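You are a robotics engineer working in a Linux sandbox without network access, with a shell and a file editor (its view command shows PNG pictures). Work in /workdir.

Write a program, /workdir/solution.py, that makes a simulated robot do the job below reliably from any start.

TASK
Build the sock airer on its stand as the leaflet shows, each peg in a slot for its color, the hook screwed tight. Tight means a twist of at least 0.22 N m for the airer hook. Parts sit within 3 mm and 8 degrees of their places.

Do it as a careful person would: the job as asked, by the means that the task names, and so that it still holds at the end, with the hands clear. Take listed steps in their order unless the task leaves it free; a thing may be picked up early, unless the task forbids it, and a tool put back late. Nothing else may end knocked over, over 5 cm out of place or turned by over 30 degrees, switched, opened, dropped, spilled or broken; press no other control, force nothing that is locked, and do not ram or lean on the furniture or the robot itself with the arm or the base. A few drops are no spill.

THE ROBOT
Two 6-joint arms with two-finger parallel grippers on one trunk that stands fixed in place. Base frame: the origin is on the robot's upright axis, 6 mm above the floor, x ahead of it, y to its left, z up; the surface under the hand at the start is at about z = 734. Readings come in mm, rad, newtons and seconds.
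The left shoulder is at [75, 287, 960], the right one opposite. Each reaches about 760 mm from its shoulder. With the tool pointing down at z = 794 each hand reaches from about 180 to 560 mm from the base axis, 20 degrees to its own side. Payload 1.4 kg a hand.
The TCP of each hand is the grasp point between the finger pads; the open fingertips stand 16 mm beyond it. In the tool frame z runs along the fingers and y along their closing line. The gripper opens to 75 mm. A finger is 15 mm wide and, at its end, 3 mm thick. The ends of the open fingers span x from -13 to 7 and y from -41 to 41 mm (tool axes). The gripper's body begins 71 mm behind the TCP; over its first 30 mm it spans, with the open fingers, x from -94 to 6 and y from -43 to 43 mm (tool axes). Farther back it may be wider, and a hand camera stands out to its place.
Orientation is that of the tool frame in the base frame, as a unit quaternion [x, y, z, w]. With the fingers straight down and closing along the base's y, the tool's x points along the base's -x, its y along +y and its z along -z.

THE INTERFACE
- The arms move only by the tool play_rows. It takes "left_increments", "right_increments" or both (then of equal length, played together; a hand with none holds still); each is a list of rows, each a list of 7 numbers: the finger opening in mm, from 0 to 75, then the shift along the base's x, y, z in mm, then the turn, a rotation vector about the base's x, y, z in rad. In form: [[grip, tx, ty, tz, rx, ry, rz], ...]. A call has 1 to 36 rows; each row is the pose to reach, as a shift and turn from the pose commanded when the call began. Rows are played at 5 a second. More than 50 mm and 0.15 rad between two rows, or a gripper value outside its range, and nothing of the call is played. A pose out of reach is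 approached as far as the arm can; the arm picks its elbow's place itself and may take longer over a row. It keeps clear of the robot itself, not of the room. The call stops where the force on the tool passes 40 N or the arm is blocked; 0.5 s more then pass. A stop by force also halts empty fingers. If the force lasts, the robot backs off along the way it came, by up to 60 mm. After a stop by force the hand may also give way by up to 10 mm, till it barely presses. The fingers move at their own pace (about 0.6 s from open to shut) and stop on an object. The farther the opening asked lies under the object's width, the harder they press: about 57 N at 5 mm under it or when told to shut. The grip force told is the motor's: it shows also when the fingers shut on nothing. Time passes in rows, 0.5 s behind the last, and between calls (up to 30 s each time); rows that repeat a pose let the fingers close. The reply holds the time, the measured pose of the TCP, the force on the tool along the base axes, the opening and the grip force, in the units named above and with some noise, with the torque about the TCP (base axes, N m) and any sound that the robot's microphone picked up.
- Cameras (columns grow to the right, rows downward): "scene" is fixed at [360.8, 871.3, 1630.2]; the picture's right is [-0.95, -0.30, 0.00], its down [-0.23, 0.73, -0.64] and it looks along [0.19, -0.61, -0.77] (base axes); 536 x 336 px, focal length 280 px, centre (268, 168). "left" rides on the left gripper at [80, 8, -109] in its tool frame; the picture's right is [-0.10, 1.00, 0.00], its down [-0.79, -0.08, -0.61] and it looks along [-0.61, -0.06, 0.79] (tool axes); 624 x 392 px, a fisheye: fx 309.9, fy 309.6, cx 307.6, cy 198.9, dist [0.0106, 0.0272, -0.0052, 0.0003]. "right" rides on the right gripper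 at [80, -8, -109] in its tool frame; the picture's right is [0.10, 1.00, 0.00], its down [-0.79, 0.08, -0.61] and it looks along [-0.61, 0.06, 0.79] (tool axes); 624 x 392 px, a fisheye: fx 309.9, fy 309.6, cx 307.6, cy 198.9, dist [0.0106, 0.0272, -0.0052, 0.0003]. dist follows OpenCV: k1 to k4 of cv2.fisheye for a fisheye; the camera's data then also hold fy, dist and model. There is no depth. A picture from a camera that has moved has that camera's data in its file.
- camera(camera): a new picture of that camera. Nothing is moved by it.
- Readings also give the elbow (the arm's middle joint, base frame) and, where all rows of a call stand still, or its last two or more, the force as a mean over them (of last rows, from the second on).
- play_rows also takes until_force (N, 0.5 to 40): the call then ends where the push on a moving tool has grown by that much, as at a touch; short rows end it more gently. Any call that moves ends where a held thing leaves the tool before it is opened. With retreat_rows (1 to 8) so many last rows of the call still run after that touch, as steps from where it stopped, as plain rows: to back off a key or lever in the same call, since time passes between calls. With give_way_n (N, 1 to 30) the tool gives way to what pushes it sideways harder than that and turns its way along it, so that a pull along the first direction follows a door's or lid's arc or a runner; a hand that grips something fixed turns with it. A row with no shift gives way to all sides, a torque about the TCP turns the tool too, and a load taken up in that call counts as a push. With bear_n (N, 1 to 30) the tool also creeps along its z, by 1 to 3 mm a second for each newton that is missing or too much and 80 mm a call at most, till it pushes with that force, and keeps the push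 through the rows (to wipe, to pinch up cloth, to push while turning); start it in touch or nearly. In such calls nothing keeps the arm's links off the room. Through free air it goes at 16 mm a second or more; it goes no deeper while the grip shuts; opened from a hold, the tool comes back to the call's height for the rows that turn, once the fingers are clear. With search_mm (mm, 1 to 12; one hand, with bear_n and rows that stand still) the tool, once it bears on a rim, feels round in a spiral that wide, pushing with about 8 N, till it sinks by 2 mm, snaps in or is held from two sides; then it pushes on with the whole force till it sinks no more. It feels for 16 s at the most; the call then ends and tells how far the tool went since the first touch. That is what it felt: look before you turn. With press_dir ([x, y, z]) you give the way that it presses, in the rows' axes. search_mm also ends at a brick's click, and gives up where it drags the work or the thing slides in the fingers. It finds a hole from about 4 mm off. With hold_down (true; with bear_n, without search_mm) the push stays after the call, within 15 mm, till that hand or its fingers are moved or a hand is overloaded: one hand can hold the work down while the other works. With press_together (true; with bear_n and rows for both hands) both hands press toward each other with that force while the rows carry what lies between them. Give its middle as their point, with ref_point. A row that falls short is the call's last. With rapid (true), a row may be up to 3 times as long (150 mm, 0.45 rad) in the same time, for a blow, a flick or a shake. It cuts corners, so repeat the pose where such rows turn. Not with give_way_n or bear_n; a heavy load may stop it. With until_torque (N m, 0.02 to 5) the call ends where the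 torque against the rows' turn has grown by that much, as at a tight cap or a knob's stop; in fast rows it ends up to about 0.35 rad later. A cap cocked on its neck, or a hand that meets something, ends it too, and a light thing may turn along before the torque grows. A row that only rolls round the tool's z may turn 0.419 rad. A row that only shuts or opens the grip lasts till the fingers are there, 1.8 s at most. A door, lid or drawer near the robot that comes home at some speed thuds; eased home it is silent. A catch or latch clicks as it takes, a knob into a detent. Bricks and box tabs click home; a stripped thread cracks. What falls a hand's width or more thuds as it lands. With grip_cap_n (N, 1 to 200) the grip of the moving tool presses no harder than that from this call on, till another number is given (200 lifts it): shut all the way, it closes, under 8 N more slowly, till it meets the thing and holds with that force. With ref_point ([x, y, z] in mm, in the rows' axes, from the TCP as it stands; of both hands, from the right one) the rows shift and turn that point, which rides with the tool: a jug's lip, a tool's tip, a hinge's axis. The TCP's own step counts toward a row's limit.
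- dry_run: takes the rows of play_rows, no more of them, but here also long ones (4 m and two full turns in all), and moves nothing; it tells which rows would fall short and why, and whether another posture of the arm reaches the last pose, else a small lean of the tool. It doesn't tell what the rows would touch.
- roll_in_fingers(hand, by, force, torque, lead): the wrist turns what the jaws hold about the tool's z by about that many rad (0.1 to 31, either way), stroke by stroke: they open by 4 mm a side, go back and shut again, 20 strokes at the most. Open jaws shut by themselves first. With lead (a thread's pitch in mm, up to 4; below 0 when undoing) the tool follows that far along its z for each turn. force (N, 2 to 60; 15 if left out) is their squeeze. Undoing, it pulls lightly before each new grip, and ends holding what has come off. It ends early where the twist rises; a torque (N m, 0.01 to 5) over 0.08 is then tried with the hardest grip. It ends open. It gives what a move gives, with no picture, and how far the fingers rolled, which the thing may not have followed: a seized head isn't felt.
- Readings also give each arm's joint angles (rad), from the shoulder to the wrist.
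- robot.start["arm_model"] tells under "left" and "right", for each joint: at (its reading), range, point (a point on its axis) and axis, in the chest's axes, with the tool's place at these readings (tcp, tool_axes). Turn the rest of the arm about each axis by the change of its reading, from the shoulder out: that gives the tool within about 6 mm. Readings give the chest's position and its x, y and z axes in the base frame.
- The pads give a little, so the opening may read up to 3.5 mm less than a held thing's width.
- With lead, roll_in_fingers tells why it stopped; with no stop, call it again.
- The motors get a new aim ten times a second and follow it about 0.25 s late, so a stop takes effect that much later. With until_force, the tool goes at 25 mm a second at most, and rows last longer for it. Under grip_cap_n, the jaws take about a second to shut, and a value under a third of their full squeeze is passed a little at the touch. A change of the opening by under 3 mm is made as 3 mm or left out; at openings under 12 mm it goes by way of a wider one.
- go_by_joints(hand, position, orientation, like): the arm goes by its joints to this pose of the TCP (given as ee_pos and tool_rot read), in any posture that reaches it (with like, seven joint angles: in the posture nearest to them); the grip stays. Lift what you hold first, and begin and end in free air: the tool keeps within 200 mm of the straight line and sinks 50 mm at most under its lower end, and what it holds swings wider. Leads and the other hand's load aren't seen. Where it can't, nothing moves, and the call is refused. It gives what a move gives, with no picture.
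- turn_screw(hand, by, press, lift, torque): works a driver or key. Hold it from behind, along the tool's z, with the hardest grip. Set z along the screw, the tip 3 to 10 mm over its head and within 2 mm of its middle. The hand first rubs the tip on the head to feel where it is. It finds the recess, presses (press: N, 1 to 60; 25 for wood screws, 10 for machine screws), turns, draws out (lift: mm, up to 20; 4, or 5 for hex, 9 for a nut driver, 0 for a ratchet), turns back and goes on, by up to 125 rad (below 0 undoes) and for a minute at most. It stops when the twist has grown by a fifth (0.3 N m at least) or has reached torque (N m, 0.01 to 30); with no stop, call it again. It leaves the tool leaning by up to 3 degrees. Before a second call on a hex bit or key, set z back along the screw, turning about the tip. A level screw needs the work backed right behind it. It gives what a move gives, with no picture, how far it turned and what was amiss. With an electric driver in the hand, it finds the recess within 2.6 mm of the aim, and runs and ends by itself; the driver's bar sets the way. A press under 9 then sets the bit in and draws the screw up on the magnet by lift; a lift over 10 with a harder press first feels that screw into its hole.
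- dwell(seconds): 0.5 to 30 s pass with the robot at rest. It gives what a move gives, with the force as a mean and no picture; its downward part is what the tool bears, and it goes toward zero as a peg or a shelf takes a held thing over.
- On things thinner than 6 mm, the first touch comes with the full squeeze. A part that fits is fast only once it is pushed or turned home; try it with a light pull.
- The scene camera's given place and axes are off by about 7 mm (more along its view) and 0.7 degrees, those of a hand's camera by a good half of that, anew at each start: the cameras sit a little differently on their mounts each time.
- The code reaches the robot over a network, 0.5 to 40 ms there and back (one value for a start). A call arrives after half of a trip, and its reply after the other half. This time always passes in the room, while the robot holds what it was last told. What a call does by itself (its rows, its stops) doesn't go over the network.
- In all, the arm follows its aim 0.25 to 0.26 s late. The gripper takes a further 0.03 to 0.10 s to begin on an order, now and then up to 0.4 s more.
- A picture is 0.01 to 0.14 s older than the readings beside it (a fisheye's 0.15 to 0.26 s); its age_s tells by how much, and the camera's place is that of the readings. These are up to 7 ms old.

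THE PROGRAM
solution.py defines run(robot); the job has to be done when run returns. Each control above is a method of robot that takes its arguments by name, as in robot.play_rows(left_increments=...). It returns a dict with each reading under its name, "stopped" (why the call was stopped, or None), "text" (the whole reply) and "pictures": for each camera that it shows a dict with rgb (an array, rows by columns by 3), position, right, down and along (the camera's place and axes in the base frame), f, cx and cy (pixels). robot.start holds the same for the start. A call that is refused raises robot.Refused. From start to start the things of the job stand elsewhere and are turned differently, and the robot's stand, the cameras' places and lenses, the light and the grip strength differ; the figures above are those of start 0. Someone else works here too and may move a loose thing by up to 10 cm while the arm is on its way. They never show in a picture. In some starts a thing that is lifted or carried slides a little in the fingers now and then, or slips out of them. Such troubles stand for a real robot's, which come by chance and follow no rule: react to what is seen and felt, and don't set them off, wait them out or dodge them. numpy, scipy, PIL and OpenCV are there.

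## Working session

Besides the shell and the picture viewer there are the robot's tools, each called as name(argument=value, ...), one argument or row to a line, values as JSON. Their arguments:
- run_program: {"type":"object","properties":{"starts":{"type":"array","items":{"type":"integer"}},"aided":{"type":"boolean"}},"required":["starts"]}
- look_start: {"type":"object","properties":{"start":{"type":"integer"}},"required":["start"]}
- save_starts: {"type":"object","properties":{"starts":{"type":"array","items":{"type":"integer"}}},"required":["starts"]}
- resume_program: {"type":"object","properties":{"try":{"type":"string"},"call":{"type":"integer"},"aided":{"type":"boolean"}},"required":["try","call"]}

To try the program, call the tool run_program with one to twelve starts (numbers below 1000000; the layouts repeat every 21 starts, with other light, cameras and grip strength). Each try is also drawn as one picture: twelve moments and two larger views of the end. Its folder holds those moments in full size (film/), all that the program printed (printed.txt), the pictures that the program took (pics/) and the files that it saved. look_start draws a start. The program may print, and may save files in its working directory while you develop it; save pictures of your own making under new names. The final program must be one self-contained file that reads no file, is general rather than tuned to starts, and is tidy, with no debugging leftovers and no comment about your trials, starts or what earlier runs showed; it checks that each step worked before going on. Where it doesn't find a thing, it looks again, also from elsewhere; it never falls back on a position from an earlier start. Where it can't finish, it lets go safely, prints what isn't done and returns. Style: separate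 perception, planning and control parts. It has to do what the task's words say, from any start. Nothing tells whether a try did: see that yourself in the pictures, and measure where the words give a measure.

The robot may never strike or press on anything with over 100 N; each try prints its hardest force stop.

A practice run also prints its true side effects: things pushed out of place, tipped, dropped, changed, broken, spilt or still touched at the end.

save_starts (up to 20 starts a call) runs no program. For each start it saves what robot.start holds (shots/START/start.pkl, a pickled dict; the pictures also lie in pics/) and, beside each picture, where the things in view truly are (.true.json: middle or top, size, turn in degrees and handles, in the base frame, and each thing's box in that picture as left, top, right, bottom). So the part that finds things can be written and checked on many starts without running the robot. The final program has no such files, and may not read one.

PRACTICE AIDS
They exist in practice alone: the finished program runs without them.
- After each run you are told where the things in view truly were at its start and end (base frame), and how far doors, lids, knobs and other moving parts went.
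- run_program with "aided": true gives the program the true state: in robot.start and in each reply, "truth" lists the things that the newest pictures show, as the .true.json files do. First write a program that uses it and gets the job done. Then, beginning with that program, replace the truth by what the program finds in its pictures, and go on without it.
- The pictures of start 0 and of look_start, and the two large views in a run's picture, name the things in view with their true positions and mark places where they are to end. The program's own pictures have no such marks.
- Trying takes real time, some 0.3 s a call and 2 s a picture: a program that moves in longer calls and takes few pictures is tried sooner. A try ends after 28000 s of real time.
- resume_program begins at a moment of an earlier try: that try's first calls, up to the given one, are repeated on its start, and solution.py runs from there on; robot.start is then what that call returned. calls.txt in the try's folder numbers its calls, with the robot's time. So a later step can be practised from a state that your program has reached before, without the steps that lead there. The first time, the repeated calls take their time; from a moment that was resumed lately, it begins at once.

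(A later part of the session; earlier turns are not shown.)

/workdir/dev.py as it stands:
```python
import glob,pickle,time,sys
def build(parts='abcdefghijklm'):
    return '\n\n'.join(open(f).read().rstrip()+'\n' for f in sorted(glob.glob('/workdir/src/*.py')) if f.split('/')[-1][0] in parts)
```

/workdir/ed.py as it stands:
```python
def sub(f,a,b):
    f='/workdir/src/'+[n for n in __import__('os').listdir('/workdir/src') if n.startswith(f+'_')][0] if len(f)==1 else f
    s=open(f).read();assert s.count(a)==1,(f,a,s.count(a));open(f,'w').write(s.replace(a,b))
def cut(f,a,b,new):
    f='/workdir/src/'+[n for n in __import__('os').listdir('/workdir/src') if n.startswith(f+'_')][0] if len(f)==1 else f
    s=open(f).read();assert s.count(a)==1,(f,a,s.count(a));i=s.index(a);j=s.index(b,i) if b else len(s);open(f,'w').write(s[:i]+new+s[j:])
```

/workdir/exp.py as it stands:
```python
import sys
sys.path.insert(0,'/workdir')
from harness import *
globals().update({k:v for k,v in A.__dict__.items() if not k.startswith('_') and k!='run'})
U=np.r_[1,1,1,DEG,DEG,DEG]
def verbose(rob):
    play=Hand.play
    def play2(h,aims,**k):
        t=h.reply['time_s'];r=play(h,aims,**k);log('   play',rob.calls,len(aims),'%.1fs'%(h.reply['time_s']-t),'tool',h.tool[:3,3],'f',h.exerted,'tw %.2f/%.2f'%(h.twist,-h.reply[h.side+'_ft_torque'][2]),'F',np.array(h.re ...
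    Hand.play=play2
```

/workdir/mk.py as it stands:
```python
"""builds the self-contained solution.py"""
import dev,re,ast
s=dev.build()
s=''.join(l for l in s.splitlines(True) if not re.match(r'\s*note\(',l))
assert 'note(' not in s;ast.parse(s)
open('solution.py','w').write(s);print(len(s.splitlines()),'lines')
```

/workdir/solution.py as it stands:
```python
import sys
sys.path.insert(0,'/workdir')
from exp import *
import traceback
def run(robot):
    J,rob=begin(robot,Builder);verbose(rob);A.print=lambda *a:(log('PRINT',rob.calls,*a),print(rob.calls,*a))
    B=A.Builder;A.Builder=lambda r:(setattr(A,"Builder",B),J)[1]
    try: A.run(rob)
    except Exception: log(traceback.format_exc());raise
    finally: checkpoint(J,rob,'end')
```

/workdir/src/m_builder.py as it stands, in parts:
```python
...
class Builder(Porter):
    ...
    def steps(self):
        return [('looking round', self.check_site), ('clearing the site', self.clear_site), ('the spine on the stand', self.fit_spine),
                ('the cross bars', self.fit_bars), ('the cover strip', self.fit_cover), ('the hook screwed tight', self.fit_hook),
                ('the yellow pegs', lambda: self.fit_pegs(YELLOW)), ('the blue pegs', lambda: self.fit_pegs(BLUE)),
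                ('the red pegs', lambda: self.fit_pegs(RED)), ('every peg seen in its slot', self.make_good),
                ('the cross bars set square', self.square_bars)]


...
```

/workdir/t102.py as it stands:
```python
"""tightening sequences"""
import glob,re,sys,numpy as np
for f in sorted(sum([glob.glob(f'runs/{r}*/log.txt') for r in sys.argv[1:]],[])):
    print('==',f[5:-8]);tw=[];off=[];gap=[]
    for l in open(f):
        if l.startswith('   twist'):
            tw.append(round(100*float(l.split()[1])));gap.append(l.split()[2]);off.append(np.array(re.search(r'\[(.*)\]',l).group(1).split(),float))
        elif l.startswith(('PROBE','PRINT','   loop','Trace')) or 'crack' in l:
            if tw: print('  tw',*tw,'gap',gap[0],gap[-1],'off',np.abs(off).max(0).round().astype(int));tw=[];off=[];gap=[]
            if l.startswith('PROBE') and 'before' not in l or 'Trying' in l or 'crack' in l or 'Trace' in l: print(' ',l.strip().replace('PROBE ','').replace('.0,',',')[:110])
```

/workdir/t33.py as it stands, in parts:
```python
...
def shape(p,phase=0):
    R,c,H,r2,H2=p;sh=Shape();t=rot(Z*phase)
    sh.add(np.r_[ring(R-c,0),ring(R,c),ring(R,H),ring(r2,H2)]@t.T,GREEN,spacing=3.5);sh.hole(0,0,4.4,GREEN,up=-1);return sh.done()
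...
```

run_program(
  starts=[1023,1024,1025,1033,1034,1039,1041,1042,1043,1013],
)

```text
start 1023: the program ran to its end; ended at 2028 s after 1103 calls; force stops 0; side effects: none; picture: runs/060_start1023/film.png
truly, at the start (base frame, mm): airer spine middle [578.0, -7.0, 767.0], turned 106.0 degrees; cross bar middle [389.0, 77.0, 751.0], turned -101.0 degrees; cross bar middle [446.0, 391.0, 751.0], turned -16.0 degrees; cross bar middle [492.0, 490.0, 751.0], turned 178.0 degrees; cover strip middle [546.0, -287.0, 750.0], turned 78.0 degrees; red hanging peg middle [440.0, -307.0, 786.0], turned -93.0 degrees; red hanging peg middle [349.0, -251.0, 786.0], turned -93.0 degrees; yellow hanging peg middle [305.0, -198.0, 786.0], turned -93.0 degrees; yellow hanging peg middle [300.0, -299.0, 786.0], turned -93.0 degrees; yellow hanging peg middle [344.0, -352.0, 786.0], turned -93.0 degrees; yellow hanging peg middle [399.0, -203.0, 786.0], turned -93.0 degrees; yellow hanging peg middle [393.0, -304.0, 786.0], turned -93.0 degrees; yellow hanging peg middle [437.0, -357.0, 786.0], turned -93.0 degrees; blue hanging peg middle [303.0, -248.0, 786.0], turned -93.0 degrees; blue hanging peg middle [297.0, -349.0, 786.0], turned -93.0 degrees; blue hanging peg middle [352.0, -200.0, 786.0], turned -93.0 degrees
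truly, at the end (base frame, mm): airer spine middle [469.0, 43.0, 838.0], turned 87.0 degrees; cross bar middle [469.0, 43.0, 834.0], turned -4.0 degrees; cross bar middle [475.0, 136.0, 834.0], turned -2.0 degrees; cross bar middle [464.0, -51.0, 834.0], turned 178.0 degrees; cover strip middle [469.0, 43.0, 845.0], turned 87.0 degrees; red hanging peg middle [461.0, -96.0, 807.0], turned -93.0 degrees; red hanging peg middle [477.0, 181.0, 808.0], turned -92.0 degrees; yellow hanging peg middle [525.0, 38.0, 819.0], turned -3.0 degrees; yellow hanging peg middle [532.0, 135.0, 819.0], turned -3.0 degrees; yellow hanging peg middle [408.0, -49.0, 819.0], turned 178.0 degrees; yellow hanging peg middle [419.0, 139.0, 819.0], turned -3.0 degrees; yellow hanging peg middle [412.0, 46.0, 819.0], turned 178.0 degrees; yellow hanging peg middle [521.0, -54.0, 819.0], turned -2.0 degrees; blue hanging peg middle [577.0, 35.0, 819.0], turned -3.0 degrees; blue hanging peg middle [572.0, -56.0, 819.0], turned -1.0 degrees; blue hanging peg middle [583.0, 132.0, 819.0], turned -2.0 degrees
67 Done: looking round
162 Done: clearing the site
192 Done: the spine on the stand
277 Done: the cross bars
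306 Done: the cover strip
514 Done: the hook screwed tight
744 Done: the yellow pegs
956 Done: the blue pegs
1024 Done: the red pegs
1037 Done: every peg seen in its slot
1102 Done: the cross bars set square

start 1024: the program ran to its end; ended at 2921 s after 1638 calls; force stops 0; side effects: none; picture: runs/060_start1024/film.png
truly, at the start (base frame, mm): airer spine middle [576.0, 228.0, 768.0], turned 175.0 degrees; cross bar middle [632.0, 325.0, 751.0], turned -6.0 degrees; cross bar middle [596.0, 403.0, 751.0], turned -2.0 degrees; cross bar middle [624.0, 557.0, 751.0], turned -17.0 degrees; cover strip middle [643.0, -210.0, 751.0], turned -99.0 degrees; red hanging peg middle [546.0, -296.0, 787.0], turned -95.0 degrees; red hanging peg middle [455.0, -236.0, 787.0], turned -95.0 degrees; yellow hanging peg middle [412.0, -180.0, 787.0], turned -95.0 degrees; yellow hanging peg middle [402.0, -283.0, 787.0], turned -95.0 degrees; yellow hanging peg middle [445.0, -339.0, 787.0], turned -95.0 degrees; yellow hanging peg middle [507.0, -188.0, 787.0], turned -95.0 degrees; yellow hanging peg middle [498.0, -292.0, 787.0], turned -95.0 degrees; yellow hanging peg middle [541.0, -348.0, 787.0], turned -95.0 degrees; blue hanging peg middle [407.0, -231.0, 787.0], turned -95.0 degrees; blue hanging peg middle [397.0, -335.0, 787.0], turned -95.0 degrees; blue hanging peg middle [459.0, -184.0, 787.0], turned -95.0 degrees
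truly, at the end (base frame, mm): airer spine middle [586.0, 52.0, 840.0], turned 85.0 degrees; cross bar middle [585.0, 52.0, 837.0], turned -6.0 degrees; cross bar middle [578.0, -44.0, 837.0], turned -4.0 degrees; cross bar middle [594.0, 148.0, 837.0], turned -5.0 degrees; cover strip middle [585.0, 53.0, 848.0], turned -95.0 degrees; red hanging peg middle [598.0, 194.0, 809.0], turned 85.0 degrees; red hanging peg middle [574.0, -89.0, 809.0], turned -95.0 degrees; yellow hanging peg middle [652.0, 142.0, 821.0], turned -5.0 degrees; yellow hanging peg middle [643.0, 47.0, 821.0], turned -6.0 degrees; yellow hanging peg middle [537.0, 153.0, 821.0], turned -5.0 degrees; yellow hanging peg middle [528.0, 58.0, 821.0], turned 175.0 degrees; yellow hanging peg middle [636.0, -48.0, 821.0], turned 177.0 degrees; yellow hanging peg middle [521.0, -40.0, 821.0], turned -5.0 degrees; blue hanging peg middle [695.0, 41.0, 821.0], turned -6.0 degrees; blue hanging peg middle [468.0, -36.0, 821.0], turned 176.0 degrees; blue hanging peg middle [704.0, 137.0, 821.0], turned -5.0 degrees
66 Done: looking round
212 Done: clearing the site
283 Done: the spine on the stand
383 Done: the cross bars
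386 Trying again: the cover strip is not where it was
450 Done: the cover strip
728 Trying again: the knob has worked its way out of the fingers
755 Done: the hook screwed tight
934 Trying again: the peg slipped out of the fingers
1050 Done: the yellow pegs
1363 Done: the blue pegs
1466 Done: the red pegs
1481 Done: every peg seen in its slot
1637 Done: the cross bars set square

start 1025: the program ran to its end; ended at 1896 s after 1029 calls; force stops 0; side effects: none; picture: runs/060_start1025/film.png
truly, at the start (base frame, mm): airer spine middle [578.0, 288.0, 762.0], turned -82.0 degrees; cross bar middle [370.0, 443.0, 744.0], turned -1.0 degrees; cross bar middle [473.0, 574.0, 744.0], turned -155.0 degrees; cross bar middle [486.0, 693.0, 744.0], turned -8.0 degrees; cover strip middle [601.0, -23.0, 743.0], turned 140.0 degrees; red hanging peg middle [468.0, -92.0, 781.0], turned -86.0 degrees; red hanging peg middle [366.0, -47.0, 781.0], turned -86.0 degrees; yellow hanging peg middle [312.0, 3.0, 781.0], turned -86.0 degrees; yellow hanging peg middle [320.0, -104.0, 781.0], turned -86.0 degrees; yellow hanging peg middle [374.0, -153.0, 781.0], turned -86.0 degrees; yellow hanging peg middle [411.0, 10.0, 781.0], turned -86.0 degrees; yellow hanging peg middle [419.0, -96.0, 781.0], turned -86.0 degrees; yellow hanging peg middle [472.0, -145.0, 781.0], turned -86.0 degrees; blue hanging peg middle [316.0, -50.0, 781.0], turned -86.0 degrees; blue hanging peg middle [325.0, -157.0, 781.0], turned -86.0 degrees; blue hanging peg middle [361.0, 7.0, 781.0], turned -86.0 degrees
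truly, at the end (base frame, mm): airer spine middle [447.0, 259.0, 836.0], turned -86.0 degrees; cross bar middle [447.0, 260.0, 832.0], turned 4.0 degrees; cross bar middle [455.0, 161.0, 832.0], turned -175.0 degrees; cross bar middle [440.0, 358.0, 832.0], turned 4.0 degrees; cover strip middle [447.0, 259.0, 843.0], turned 94.0 degrees; red hanging peg middle [458.0, 114.0, 804.0], turned -85.0 degrees; red hanging peg middle [436.0, 405.0, 804.0], turned -86.0 degrees; yellow hanging peg middle [499.0, 362.0, 816.0], turned 3.0 degrees; yellow hanging peg middle [514.0, 167.0, 816.0], turned 5.0 degrees; yellow hanging peg middle [388.0, 256.0, 816.0], turned 4.0 degrees; yellow hanging peg middle [506.0, 264.0, 815.0], turned 4.0 degrees; yellow hanging peg middle [396.0, 156.0, 815.0], turned 5.0 degrees; yellow hanging peg middle [381.0, 352.0, 817.0], turned 4.0 degrees; blue hanging peg middle [568.0, 171.0, 816.0], turned 4.0 degrees; blue hanging peg middle [553.0, 366.0, 816.0], turned 4.0 degrees; blue hanging peg middle [560.0, 268.0, 816.0], turned 4.0 degrees
66 Done: looking round
158 Done: clearing the site
192 Done: the spine on the stand
292 Done: the cross bars
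334 Done: the cover strip
525 Done: the hook screwed tight
723 Trying again: the peg did not stay where it was put
732 Done: the yellow pegs
947 Done: the blue pegs
1014 Done: the red pegs
1028 Done: every peg seen in its slot
1028 Done: the cross bars set square

start 1033: the program ran to its end; ended at 1911 s after 1022 calls; force stops 0; side effects: none; picture: runs/060_start1033/film.png
truly, at the start (base frame, mm): airer spine middle [405.0, 313.0, 765.0], turned -150.0 degrees; cross bar middle [380.0, 506.0, 746.0], turned 176.0 degrees; cross bar middle [422.0, 670.0, 746.0], turned 180.0 degrees; cross bar middle [348.0, 576.0, 746.0], turned 6.0 degrees; cover strip middle [525.0, -213.0, 745.0], turned 100.0 degrees; red hanging peg middle [471.0, -183.0, 786.0], turned -84.0 degrees; red hanging peg middle [357.0, -137.0, 786.0], turned -84.0 degrees; yellow hanging peg middle [297.0, -84.0, 786.0], turned -84.0 degrees; yellow hanging peg middle [310.0, -201.0, 786.0], turned -84.0 degrees; yellow hanging peg middle [370.0, -253.0, 786.0], turned -84.0 degrees; yellow hanging peg middle [404.0, -73.0, 786.0], turned -84.0 degrees; yellow hanging peg middle [417.0, -189.0, 786.0], turned -84.0 degrees; yellow hanging peg middle [477.0, -241.0, 786.0], turned -84.0 degrees; blue hanging peg middle [303.0, -142.0, 786.0], turned -84.0 degrees; blue hanging peg middle [316.0, -259.0, 786.0], turned -84.0 degrees; blue hanging peg middle [351.0, -78.0, 786.0], turned -84.0 degrees
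truly, at the end (base frame, mm): airer spine middle [431.0, 170.0, 846.0], turned 96.0 degrees; cross bar middle [431.0, 170.0, 842.0], turned -174.0 degrees; cross bar middle [444.0, 62.0, 842.0], turned -173.0 degrees; cross bar middle [420.0, 277.0, 842.0], turned 6.0 degrees; cover strip middle [432.0, 169.0, 854.0], turned 96.0 degrees; red hanging peg middle [415.0, 329.0, 811.0], turned 96.0 degrees; red hanging peg middle [449.0, 10.0, 812.0], turned -84.0 degrees; yellow hanging peg middle [496.0, 177.0, 824.0], turned 6.0 degrees; yellow hanging peg middle [509.0, 70.0, 824.0], turned 7.0 degrees; yellow hanging peg middle [357.0, 270.0, 824.0], turned 6.0 degrees; yellow hanging peg middle [486.0, 283.0, 825.0], turned 6.0 degrees; yellow hanging peg middle [367.0, 163.0, 824.0], turned 5.0 degrees; yellow hanging peg middle [379.0, 54.0, 824.0], turned 7.0 degrees; blue hanging peg middle [544.0, 290.0, 824.0], turned 5.0 degrees; blue hanging peg middle [320.0, 46.0, 824.0], turned -173.0 degrees; blue hanging peg middle [308.0, 157.0, 823.0], turned 6.0 degrees
66 Done: looking round
95 Done: clearing the site
130 Done: the spine on the stand
208 Done: the cross bars
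240 Done: the cover strip
459 Done: the hook screwed tight
668 Done: the yellow pegs
887 Done: the blue pegs
995 Done: the red pegs
1009 Done: every peg seen in its slot
1021 Done: the cross bars set square

start 1034: the program ran to its end; ended at 2114 s after 1104 calls; force stops 0; side effects: none; picture: runs/060_start1034/film.png
truly, at the start (base frame, mm): airer spine middle [483.0, 338.0, 764.0], turned -19.0 degrees; cross bar middle [513.0, 459.0, 745.0], turned 174.0 degrees; cross bar middle [516.0, 529.0, 745.0], turned -6.0 degrees; cross bar middle [589.0, 662.0, 745.0], turned -154.0 degrees; cover strip middle [736.0, -174.0, 744.0], turned 127.0 degrees; red hanging peg middle [488.0, -189.0, 785.0], turned -91.0 degrees; red hanging peg middle [381.0, -129.0, 785.0], turned -91.0 degrees; yellow hanging peg middle [329.0, -70.0, 785.0], turned -91.0 degrees; yellow hanging peg middle [327.0, -186.0, 785.0], turned -91.0 degrees; yellow hanging peg middle [380.0, -245.0, 785.0], turned -91.0 degrees; yellow hanging peg middle [436.0, -72.0, 785.0], turned -91.0 degrees; yellow hanging peg middle [434.0, -188.0, 785.0], turned -91.0 degrees; yellow hanging peg middle [487.0, -246.0, 785.0], turned -91.0 degrees; blue hanging peg middle [328.0, -128.0, 785.0], turned -91.0 degrees; blue hanging peg middle [326.0, -244.0, 785.0], turned -91.0 degrees; blue hanging peg middle [382.0, -71.0, 785.0], turned -91.0 degrees
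truly, at the end (base frame, mm): airer spine middle [492.0, 165.0, 845.0], turned -91.0 degrees; cross bar middle [490.0, 58.0, 841.0], turned 178.0 degrees; cross bar middle [492.0, 165.0, 841.0], turned -2.0 degrees; cross bar middle [495.0, 272.0, 841.0], turned 179.0 degrees; cover strip middle [492.0, 165.0, 853.0], turned -91.0 degrees; red hanging peg middle [489.0, 7.0, 810.0], turned -91.0 degrees; red hanging peg middle [496.0, 324.0, 810.0], turned -90.0 degrees; yellow hanging peg middle [558.0, 163.0, 823.0], turned -2.0 degrees; yellow hanging peg middle [560.0, 270.0, 823.0], turned -2.0 degrees; yellow hanging peg middle [426.0, 60.0, 823.0], turned 178.0 degrees; yellow hanging peg middle [555.0, 56.0, 823.0], turned -3.0 degrees; yellow hanging peg middle [428.0, 167.0, 823.0], turned -2.0 degrees; yellow hanging peg middle [431.0, 273.0, 823.0], turned -1.0 degrees; blue hanging peg middle [618.0, 269.0, 823.0], turned -2.0 degrees; blue hanging peg middle [613.0, 53.0, 823.0], turned -2.0 degrees; blue hanging peg middle [369.0, 169.0, 823.0], turned -2.0 degrees
68 Done: looking round
129 Done: clearing the site
159 Done: the spine on the stand
256 Done: the cross bars
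286 Done: the cover strip
470 Done: the hook screwed tight
723 Done: the yellow pegs
723 Leaving a slot for later: no hand gets the peg to its place
991 Done: the blue pegs
1065 Done: the red pegs
1103 Done: every peg seen in its slot
1103 Done: the cross bars set square

start 1039: the program ran to its end; ended at 1965 s after 1055 calls; force stops 0; side effects: none; picture: runs/060_start1039/film.png
truly, at the start (base frame, mm): airer spine middle [458.0, 428.0, 761.0], turned 176.0 degrees; cross bar middle [506.0, 522.0, 744.0], turned -16.0 degrees; cross bar middle [418.0, 381.0, 744.0], turned 176.0 degrees; cross bar middle [459.0, 666.0, 744.0], turned -22.0 degrees; cover strip middle [625.0, -210.0, 743.0], turned 84.0 degrees; red hanging peg middle [452.0, -170.0, 779.0], turned -93.0 degrees; red hanging peg middle [361.0, -114.0, 779.0], turned -93.0 degrees; yellow hanging peg middle [317.0, -60.0, 779.0], turned -93.0 degrees; yellow hanging peg middle [311.0, -162.0, 779.0], turned -93.0 degrees; yellow hanging peg middle [355.0, -215.0, 779.0], turned -93.0 degrees; yellow hanging peg middle [411.0, -66.0, 779.0], turned -93.0 degrees; yellow hanging peg middle [405.0, -168.0, 779.0], turned -93.0 degrees; yellow hanging peg middle [449.0, -221.0, 779.0], turned -93.0 degrees; blue hanging peg middle [314.0, -111.0, 779.0], turned -93.0 degrees; blue hanging peg middle [308.0, -213.0, 779.0], turned -93.0 degrees; blue hanging peg middle [364.0, -63.0, 779.0], turned -93.0 degrees
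truly, at the end (base frame, mm): airer spine middle [482.0, 179.0, 831.0], turned 86.0 degrees; cross bar middle [482.0, 179.0, 828.0], turned -4.0 degrees; cross bar middle [476.0, 85.0, 828.0], turned 176.0 degrees; cross bar middle [489.0, 273.0, 828.0], turned -3.0 degrees; cover strip middle [482.0, 179.0, 838.0], turned 86.0 degrees; red hanging peg middle [492.0, 318.0, 801.0], turned -93.0 degrees; red hanging peg middle [473.0, 40.0, 801.0], turned -92.0 degrees; yellow hanging peg middle [534.0, 81.0, 812.0], turned -3.0 degrees; yellow hanging peg middle [546.0, 270.0, 812.0], turned -3.0 degrees; yellow hanging peg middle [432.0, 276.0, 813.0], turned -3.0 degrees; yellow hanging peg middle [539.0, 174.0, 812.0], turned -5.0 degrees; yellow hanging peg middle [426.0, 183.0, 812.0], turned -4.0 degrees; yellow hanging peg middle [421.0, 88.0, 813.0], turned 177.0 degrees; blue hanging peg middle [597.0, 267.0, 812.0], turned -2.0 degrees; blue hanging peg middle [585.0, 78.0, 812.0], turned -3.0 degrees; blue hanging peg middle [374.0, 187.0, 812.0], turned -4.0 degrees
68 Done: looking round
134 Trying again: the cover strip is not where it was
173 Done: clearing the site
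206 Done: the spine on the stand
298 Done: the cross bars
338 Done: the cover strip
535 Done: the hook screwed tight
747 Done: the yellow pegs
970 Done: the blue pegs
1041 Done: the red pegs
1054 Done: every peg seen in its slot
1054 Done: the cross bars set square

start 1041: the program ran to its end; ended at 2013 s after 1158 calls; force stops 0; side effects: none; picture: runs/060_start1041/film.png
truly, at the start (base frame, mm): airer spine middle [479.0, 286.0, 754.0], turned 43.0 degrees; cross bar middle [504.0, 443.0, 737.0], turned 5.0 degrees; cross bar middle [562.0, 507.0, 737.0], turned 1.0 degrees; cross bar middle [538.0, 595.0, 737.0], turned -2.0 degrees; cover strip middle [656.0, -176.0, 736.0], turned -121.0 degrees; red hanging peg middle [534.0, -206.0, 773.0], turned -89.0 degrees; red hanging peg middle [437.0, -155.0, 773.0], turned -89.0 degrees; yellow hanging peg middle [388.0, -103.0, 773.0], turned -89.0 degrees; yellow hanging peg middle [389.0, -208.0, 773.0], turned -89.0 degrees; yellow hanging peg middle [438.0, -259.0, 773.0], turned -89.0 degrees; yellow hanging peg middle [484.0, -102.0, 773.0], turned -89.0 degrees; yellow hanging peg middle [486.0, -206.0, 773.0], turned -89.0 degrees; yellow hanging peg middle [535.0, -258.0, 773.0], turned -89.0 degrees; blue hanging peg middle [389.0, -155.0, 773.0], turned -89.0 degrees; blue hanging peg middle [390.0, -260.0, 773.0], turned -89.0 degrees; blue hanging peg middle [436.0, -103.0, 773.0], turned -89.0 degrees
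truly, at the end (base frame, mm): airer spine middle [537.0, 145.0, 826.0], turned -89.0 degrees; cross bar middle [536.0, 242.0, 823.0], turned 0.0 degrees; cross bar middle [538.0, 49.0, 823.0], turned 0.0 degrees; cross bar middle [537.0, 145.0, 823.0], turned 0.0 degrees; cover strip middle [537.0, 145.0, 834.0], turned 91.0 degrees; red hanging peg middle [535.0, 287.0, 796.0], turned -89.0 degrees; red hanging peg middle [540.0, 3.0, 796.0], turned -89.0 degrees; yellow hanging peg middle [595.0, 145.0, 807.0], turned -1.0 degrees; yellow hanging peg middle [595.0, 242.0, 807.0], turned 0.0 degrees; yellow hanging peg middle [478.0, 242.0, 807.0], turned 0.0 degrees; yellow hanging peg middle [596.0, 49.0, 807.0], turned 0.0 degrees; yellow hanging peg middle [479.0, 145.0, 807.0], turned -1.0 degrees; yellow hanging peg middle [480.0, 48.0, 807.0], turned -180.0 degrees; blue hanging peg middle [648.0, 145.0, 807.0], turned 1.0 degrees; blue hanging peg middle [427.0, 48.0, 807.0], turned -180.0 degrees; blue hanging peg middle [647.0, 243.0, 807.0], turned 0.0 degrees
67 Done: looking round
136 Done: clearing the site
164 Done: the spine on the stand
254 Done: the cross bars
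320 Done: the cover strip
499 Done: the hook screwed tight
755 Done: the yellow pegs
1013 Done: the blue pegs
1125 Done: the red pegs
1138 Done: every peg seen in its slot
1157 Done: the cross bars set square

start 1042: the program ran to its end; ended at 2997 s after 1550 calls; force stops 0; side effects: none; picture: runs/060_start1042/film.png
truly, at the start (base frame, mm): airer spine middle [567.0, 216.0, 753.0], turned 14.0 degrees; cross bar middle [539.0, 317.0, 736.0], turned -8.0 degrees; cross bar middle [568.0, 385.0, 736.0], turned -2.0 degrees; cross bar middle [514.0, 457.0, 736.0], turned -170.0 degrees; cover strip middle [429.0, 39.0, 735.0], turned 65.0 degrees; red hanging peg middle [547.0, -322.0, 771.0], turned -92.0 degrees; red hanging peg middle [454.0, -267.0, 771.0], turned -92.0 degrees; yellow hanging peg middle [409.0, -214.0, 771.0], turned -92.0 degrees; yellow hanging peg middle [404.0, -316.0, 771.0], turned -92.0 degrees; yellow hanging peg middle [450.0, -369.0, 771.0], turned -92.0 degrees; yellow hanging peg middle [503.0, -218.0, 771.0], turned -92.0 degrees; yellow hanging peg middle [499.0, -320.0, 771.0], turned -92.0 degrees; yellow hanging peg middle [544.0, -373.0, 771.0], turned -92.0 degrees; blue hanging peg middle [407.0, -265.0, 771.0], turned -92.0 degrees; blue hanging peg middle [402.0, -367.0, 771.0], turned -92.0 degrees; blue hanging peg middle [456.0, -216.0, 771.0], turned -92.0 degrees
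truly, at the end (base frame, mm): airer spine middle [570.0, 27.0, 824.0], turned 87.0 degrees; cross bar middle [570.0, 28.0, 821.0], turned -4.0 degrees; cross bar middle [575.0, 122.0, 821.0], turned -3.0 degrees; cross bar middle [566.0, -67.0, 821.0], turned 178.0 degrees; cover strip middle [570.0, 28.0, 831.0], turned 87.0 degrees; red hanging peg middle [577.0, 168.0, 794.0], turned -92.0 degrees; red hanging peg middle [563.0, -112.0, 794.0], turned -91.0 degrees; yellow hanging peg middle [623.0, -70.0, 805.0], turned 179.0 degrees; yellow hanging peg middle [631.0, 120.0, 805.0], turned -3.0 degrees; yellow hanging peg middle [509.0, -65.0, 805.0], turned -1.0 degrees; yellow hanging peg middle [513.0, 31.0, 805.0], turned 177.0 degrees; yellow hanging peg middle [518.0, 125.0, 805.0], turned -3.0 degrees; yellow hanging peg middle [626.0, 24.0, 805.0], turned -4.0 degrees; blue hanging peg middle [678.0, 21.0, 805.0], turned -4.0 degrees; blue hanging peg middle [683.0, 118.0, 805.0], turned 179.0 degrees; blue hanging peg middle [457.0, -64.0, 805.0], turned 179.0 degrees
67 Done: looking round
96 Trying again: the hook did not stay where it was put
129 Done: clearing the site
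155 Done: the spine on the stand
239 Done: the cross bars
269 Done: the cover strip
551 Done: the hook screwed tight
551 Leaving a slot for later: no hand gets the peg to its place
1101 Done: the yellow pegs
1413 Done: the blue pegs
1534 Done: the red pegs
1549 Done: every peg seen in its slot
1549 Done: the cross bars set square

start 1043: the program ran to its end; ended at 2762 s after 1541 calls; force stops 0; side effects: none; picture: runs/060_start1043/film.png
truly, at the start (base frame, mm): airer spine middle [572.0, 232.0, 768.0], turned -165.0 degrees; cross bar middle [573.0, 351.0, 750.0], turned -8.0 degrees; cross bar middle [554.0, 486.0, 750.0], turned -1.0 degrees; cross bar middle [660.0, 583.0, 750.0], turned 170.0 degrees; cover strip middle [522.0, -463.0, 749.0], turned -11.0 degrees; red hanging peg middle [569.0, -269.0, 788.0], turned -90.0 degrees; red hanging peg middle [466.0, -213.0, 788.0], turned -90.0 degrees; yellow hanging peg middle [415.0, -157.0, 788.0], turned -90.0 degrees; yellow hanging peg middle [415.0, -268.0, 788.0], turned -90.0 degrees; yellow hanging peg middle [466.0, -324.0, 788.0], turned -90.0 degrees; yellow hanging peg middle [518.0, -158.0, 788.0], turned -90.0 degrees; yellow hanging peg middle [517.0, -268.0, 788.0], turned -90.0 degrees; yellow hanging peg middle [568.0, -324.0, 788.0], turned -90.0 degrees; blue hanging peg middle [415.0, -213.0, 788.0], turned -90.0 degrees; blue hanging peg middle [415.0, -324.0, 788.0], turned -90.0 degrees; blue hanging peg middle [466.0, -158.0, 788.0], turned -90.0 degrees
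truly, at the end (base frame, mm): airer spine middle [573.0, 84.0, 845.0], turned 90.0 degrees; cross bar middle [573.0, 186.0, 841.0], turned 0.0 degrees; cross bar middle [573.0, 84.0, 841.0], turned -1.0 degrees; cross bar middle [573.0, -19.0, 841.0], turned 180.0 degrees; cover strip middle [573.0, 84.0, 852.0], turned 90.0 degrees; red hanging peg middle [573.0, 235.0, 812.0], turned -88.0 degrees; red hanging peg middle [573.0, -68.0, 811.0], turned -91.0 degrees; yellow hanging peg middle [634.0, 186.0, 824.0], turned 0.0 degrees; yellow hanging peg middle [634.0, -19.0, 823.0], turned 179.0 degrees; yellow hanging peg middle [511.0, 186.0, 824.0], turned 2.0 degrees; yellow hanging peg middle [510.0, -18.0, 824.0], turned 180.0 degrees; yellow hanging peg middle [511.0, 85.0, 824.0], turned 1.0 degrees; yellow hanging peg middle [634.0, 83.0, 824.0], turned -1.0 degrees; blue hanging peg middle [691.0, 83.0, 823.0], turned -1.0 degrees; blue hanging peg middle [690.0, 186.0, 823.0], turned 0.0 degrees; blue hanging peg middle [456.0, 85.0, 824.0], turned -178.0 degrees
66 Done: looking round
122 Done: clearing the site
152 Done: the spine on the stand
265 Done: the cross bars
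325 Done: the cover strip
684 Done: the hook screwed tight
684 Leaving a slot for later: no hand gets the peg to its place
1062 Done: the yellow pegs
1386 Done: the blue pegs
1481 Done: the red pegs
1494 Done: every peg seen in its slot
1540 Done: the cross bars set square

start 1013: the program ran to its end; ended at 1963 s after 1078 calls; force stops 0; side effects: none; picture: runs/060_start1013/film.png
truly, at the start (base frame, mm): airer spine middle [483.0, 338.0, 764.0], turned -19.0 degrees; cross bar middle [513.0, 459.0, 745.0], turned 174.0 degrees; cross bar middle [516.0, 529.0, 745.0], turned -6.0 degrees; cross bar middle [589.0, 662.0, 745.0], turned -154.0 degrees; cover strip middle [736.0, -174.0, 744.0], turned 127.0 degrees; red hanging peg middle [488.0, -189.0, 785.0], turned -91.0 degrees; red hanging peg middle [381.0, -129.0, 785.0], turned -91.0 degrees; yellow hanging peg middle [329.0, -70.0, 785.0], turned -91.0 degrees; yellow hanging peg middle [327.0, -186.0, 785.0], turned -91.0 degrees; yellow hanging peg middle [380.0, -245.0, 785.0], turned -91.0 degrees; yellow hanging peg middle [436.0, -72.0, 785.0], turned -91.0 degrees; yellow hanging peg middle [434.0, -188.0, 785.0], turned -91.0 degrees; yellow hanging peg middle [487.0, -246.0, 785.0], turned -91.0 degrees; blue hanging peg middle [328.0, -128.0, 785.0], turned -91.0 degrees; blue hanging peg middle [326.0, -244.0, 785.0], turned -91.0 degrees; blue hanging peg middle [382.0, -71.0, 785.0], turned -91.0 degrees
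truly, at the end (base frame, mm): airer spine middle [492.0, 165.0, 845.0], turned -91.0 degrees; cross bar middle [490.0, 58.0, 841.0], turned 179.0 degrees; cross bar middle [492.0, 165.0, 841.0], turned -2.0 degrees; cross bar middle [495.0, 272.0, 841.0], turned 180.0 degrees; cover strip middle [492.0, 166.0, 853.0], turned -91.0 degrees; red hanging peg middle [489.0, 7.0, 810.0], turned -92.0 degrees; red hanging peg middle [496.0, 324.0, 810.0], turned -90.0 degrees; yellow hanging peg middle [556.0, 163.0, 823.0], turned -2.0 degrees; yellow hanging peg middle [560.0, 271.0, 823.0], turned 0.0 degrees; yellow hanging peg middle [425.0, 59.0, 823.0], turned 179.0 degrees; yellow hanging peg middle [555.0, 57.0, 824.0], turned -1.0 degrees; yellow hanging peg middle [427.0, 167.0, 823.0], turned -2.0 degrees; yellow hanging peg middle [431.0, 272.0, 823.0], turned -1.0 degrees; blue hanging peg middle [614.0, 162.0, 823.0], turned -2.0 degrees; blue hanging peg middle [613.0, 56.0, 823.0], turned 0.0 degrees; blue hanging peg middle [619.0, 271.0, 823.0], turned 0.0 degrees
70 Done: looking round
140 Done: clearing the site
170 Done: the spine on the stand
273 Done: the cross bars
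310 Done: the cover strip
489 Done: the hook screwed tight
765 Done: the yellow pegs
991 Done: the blue pegs
1059 Done: the red pegs
1076 Done: every peg seen in its slot
1076 Done: the cross bars set square
```

```bash
cd /workdir && cp -r src src_060 && python3 t102.py 060 | cut -c1-200 | tail -30; python3 - <<'E'
import cv2,glob,numpy as np
ims=[]
for d in sorted(glob.glob('/workdir/runs/060_*')):
    im=cv2.imread(d+'/film.png');ims.append(im)
print(ims[0].shape)
h,w=ims[0].shape[:2]
cv2.imwrite('/workdir/v/m.png',ims[1])
E
```

```text
== 060_start1013
  tw 19 20 28 32 26 27 36 21 35 31 36 34 41 25 41 40 25 34 40 48 51 53 gap 31.0 30.0 off [2 1 1 1 0 1]
== 060_start1023
  tw 12 34 27 39 32 27 32 20 21 18 15 15 23 29 25 31 35 41 38 48 47 56 gap 26.9 26.0 off [2 1 1 0 1 1]
== 060_start1024
  PRINT 386 Trying again: the cover strip is not where it was
  tw 4 5 20 10 19 12 12 33 16 34 25 21 15 22 44 51 37 36 37 41 45 47 51 41 35 -11 1 -7 0 gap 26.2 22.0 off [3 5 2 2 1 2]
  PRINT 728 Trying again: the knob has worked its way out of the fingers
  tw 8 25 33 32 20 16 40 66 40 gap 26.4 26.4 off [1 2 3 0 1 2]
  PRINT 934 Trying again: the peg slipped out of the fingers
== 060_start1025
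  tw 9 34 28 29 35 27 48 37 46 45 53 55 gap 27.3 27.3 off [1 1 0 0 0 2]
  PRINT 723 Trying again: the peg did not stay where it was put
== 060_start1033
  tw 16 17 28 24 44 40 44 44 63 gap 30.7 30.6 off [1 1 0 0 0 1]
== 060_start1034
  tw 15 32 23 35 31 41 44 27 26 14 9 5 1 23 30 47 39 49 51 54 gap 31.0 29.4 off [2 2 0 1 0 2]
== 060_start1039
  PRINT 134 Trying again: the cover strip is not where it was
  tw 15 26 24 24 20 27 44 31 27 18 19 16 18 16 18 26 33 34 50 41 42 47 50 68 gap 26.9 25.5 off [1 1 1 0 0 1]
== 060_start1041
  tw 12 26 30 31 53 53 46 gap 26.4 26.6 off [0 1 1 0 0 1]
== 060_start1042
  PRINT 96 Trying again: the hook did not stay where it was put
  tw 8 3 6 13 20 23 34 17 17 18 21 18 40 39 29 21 25 24 48 33 42 35 38 37 37 36 30 31 32 32 32 gap 26.0 26.0 off [2 2 1 0 1 1]
  tw 15 45 38 34 37 38 45 67 gap 25.8 25.5 off [1 1 1 1 1 1]
  tw 22 10 0 6 7 13 17 9 14 16 17 20 28 46 63 37 gap 26.9 25.3 off [4 2 2 1 0 1]
== 060_start1043
  tw 21 30 57 34 53 15 36 38 41 42 66 gap 28.4 28.4 off [2 4 2 2 2 1]
  tw 10 14 32 17 32 16 26 24 25 26 46 43 36 39 35 32 19 16 10 11 11 12 26 34 39 51 80 gap 29.8 28.4 off [1 2 2 2 1 1]
(1000, 1280, 3)
```

View /workdir/v/m.png

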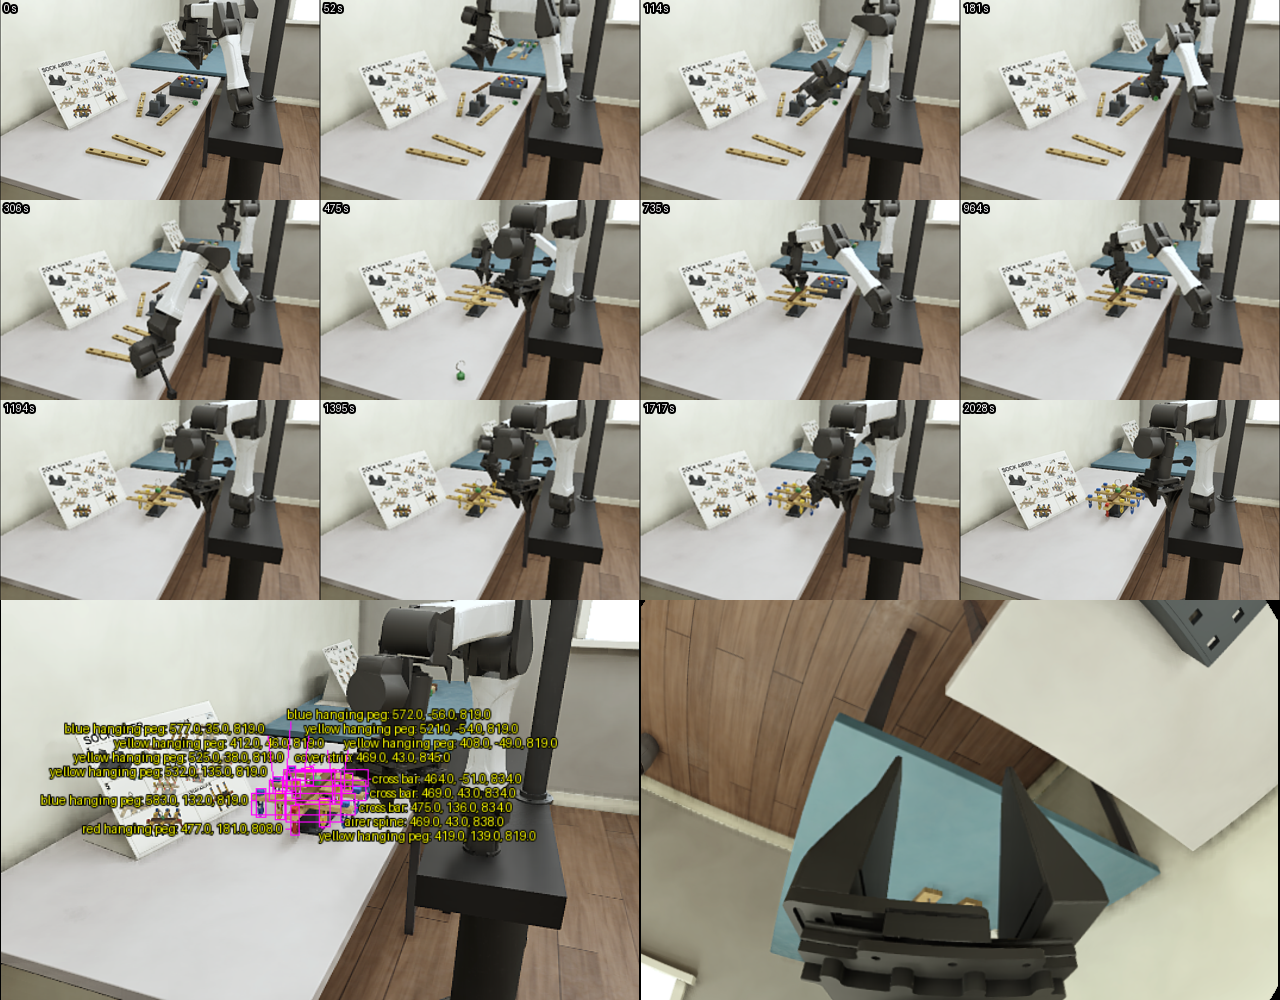

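```bash
cd /workdir && python3 - <<'E'
from ed import *
sub('m',"('the cross bars set square', self.square_bars)","('straightening the cross bars where a hand gets at them', self.square_bars)")
E
python3 mk.py && python3 lint.py; wc -l solution.py; cp solution.py sol_v061.py; sed -n 1,30p solution.py; grep -n "note(\|open(\|import" solution.py | head -20
```

```text
3267 lines
unused top ['run']
stored only attrs set()
undefined []
long []
286 # The arm: kinematics as read, and the errors that lie between reading and truth.
[(3069, "print(f'Trying again: {trouble}')"), (3191, "print(f'Leaving a slot for later: {reason}')"), (3261, "print(f'Done: {steps.pop(0)[0]}')"), (3263, "print(f'Not done, as {reason}: ' + ', '.join(name for name, _ in steps))"), (3267, "print(f'The hands are not clear, as {reason}')")]
3267 solution.py
import collections
import contextlib
import functools
import itertools
import math
from dataclasses import dataclass, field, replace

import cv2
import numpy as np
from scipy import ndimage
from scipy.spatial import ConvexHull
from scipy.spatial.transform import Rotation

# =============================================================================
# Geometry. Lengths are in mm, angles in rad; a pose is a 4 x 4 matrix.
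# =============================================================================

DEG = math.pi / 180
X, Y, Z = np.eye(3)
DOWN = np.diag([-1.0, 1.0, -1.0])
UPRIGHT = 0.8  # the cosine of the tilt up to which a part counts as upright


def unit(v):
    v = np.asarray(v, float)
    return v / (np.linalg.norm(v, axis=-1, keepdims=True) + 1e-12)


def skew(v):
    return np.array([[0, -v[2], v[1]], [v[2], 0, -v[0]], [-v[1], v[0], 0]])
1:import collections
2:import contextlib
3:import functools
4:import itertools
5:import math
6:from dataclasses import dataclass, field, replace
8:import cv2
9:import numpy as np
10:from scipy import ndimage
11:from scipy.spatial import ConvexHull
12:from scipy.spatial.transform import Rotation
```

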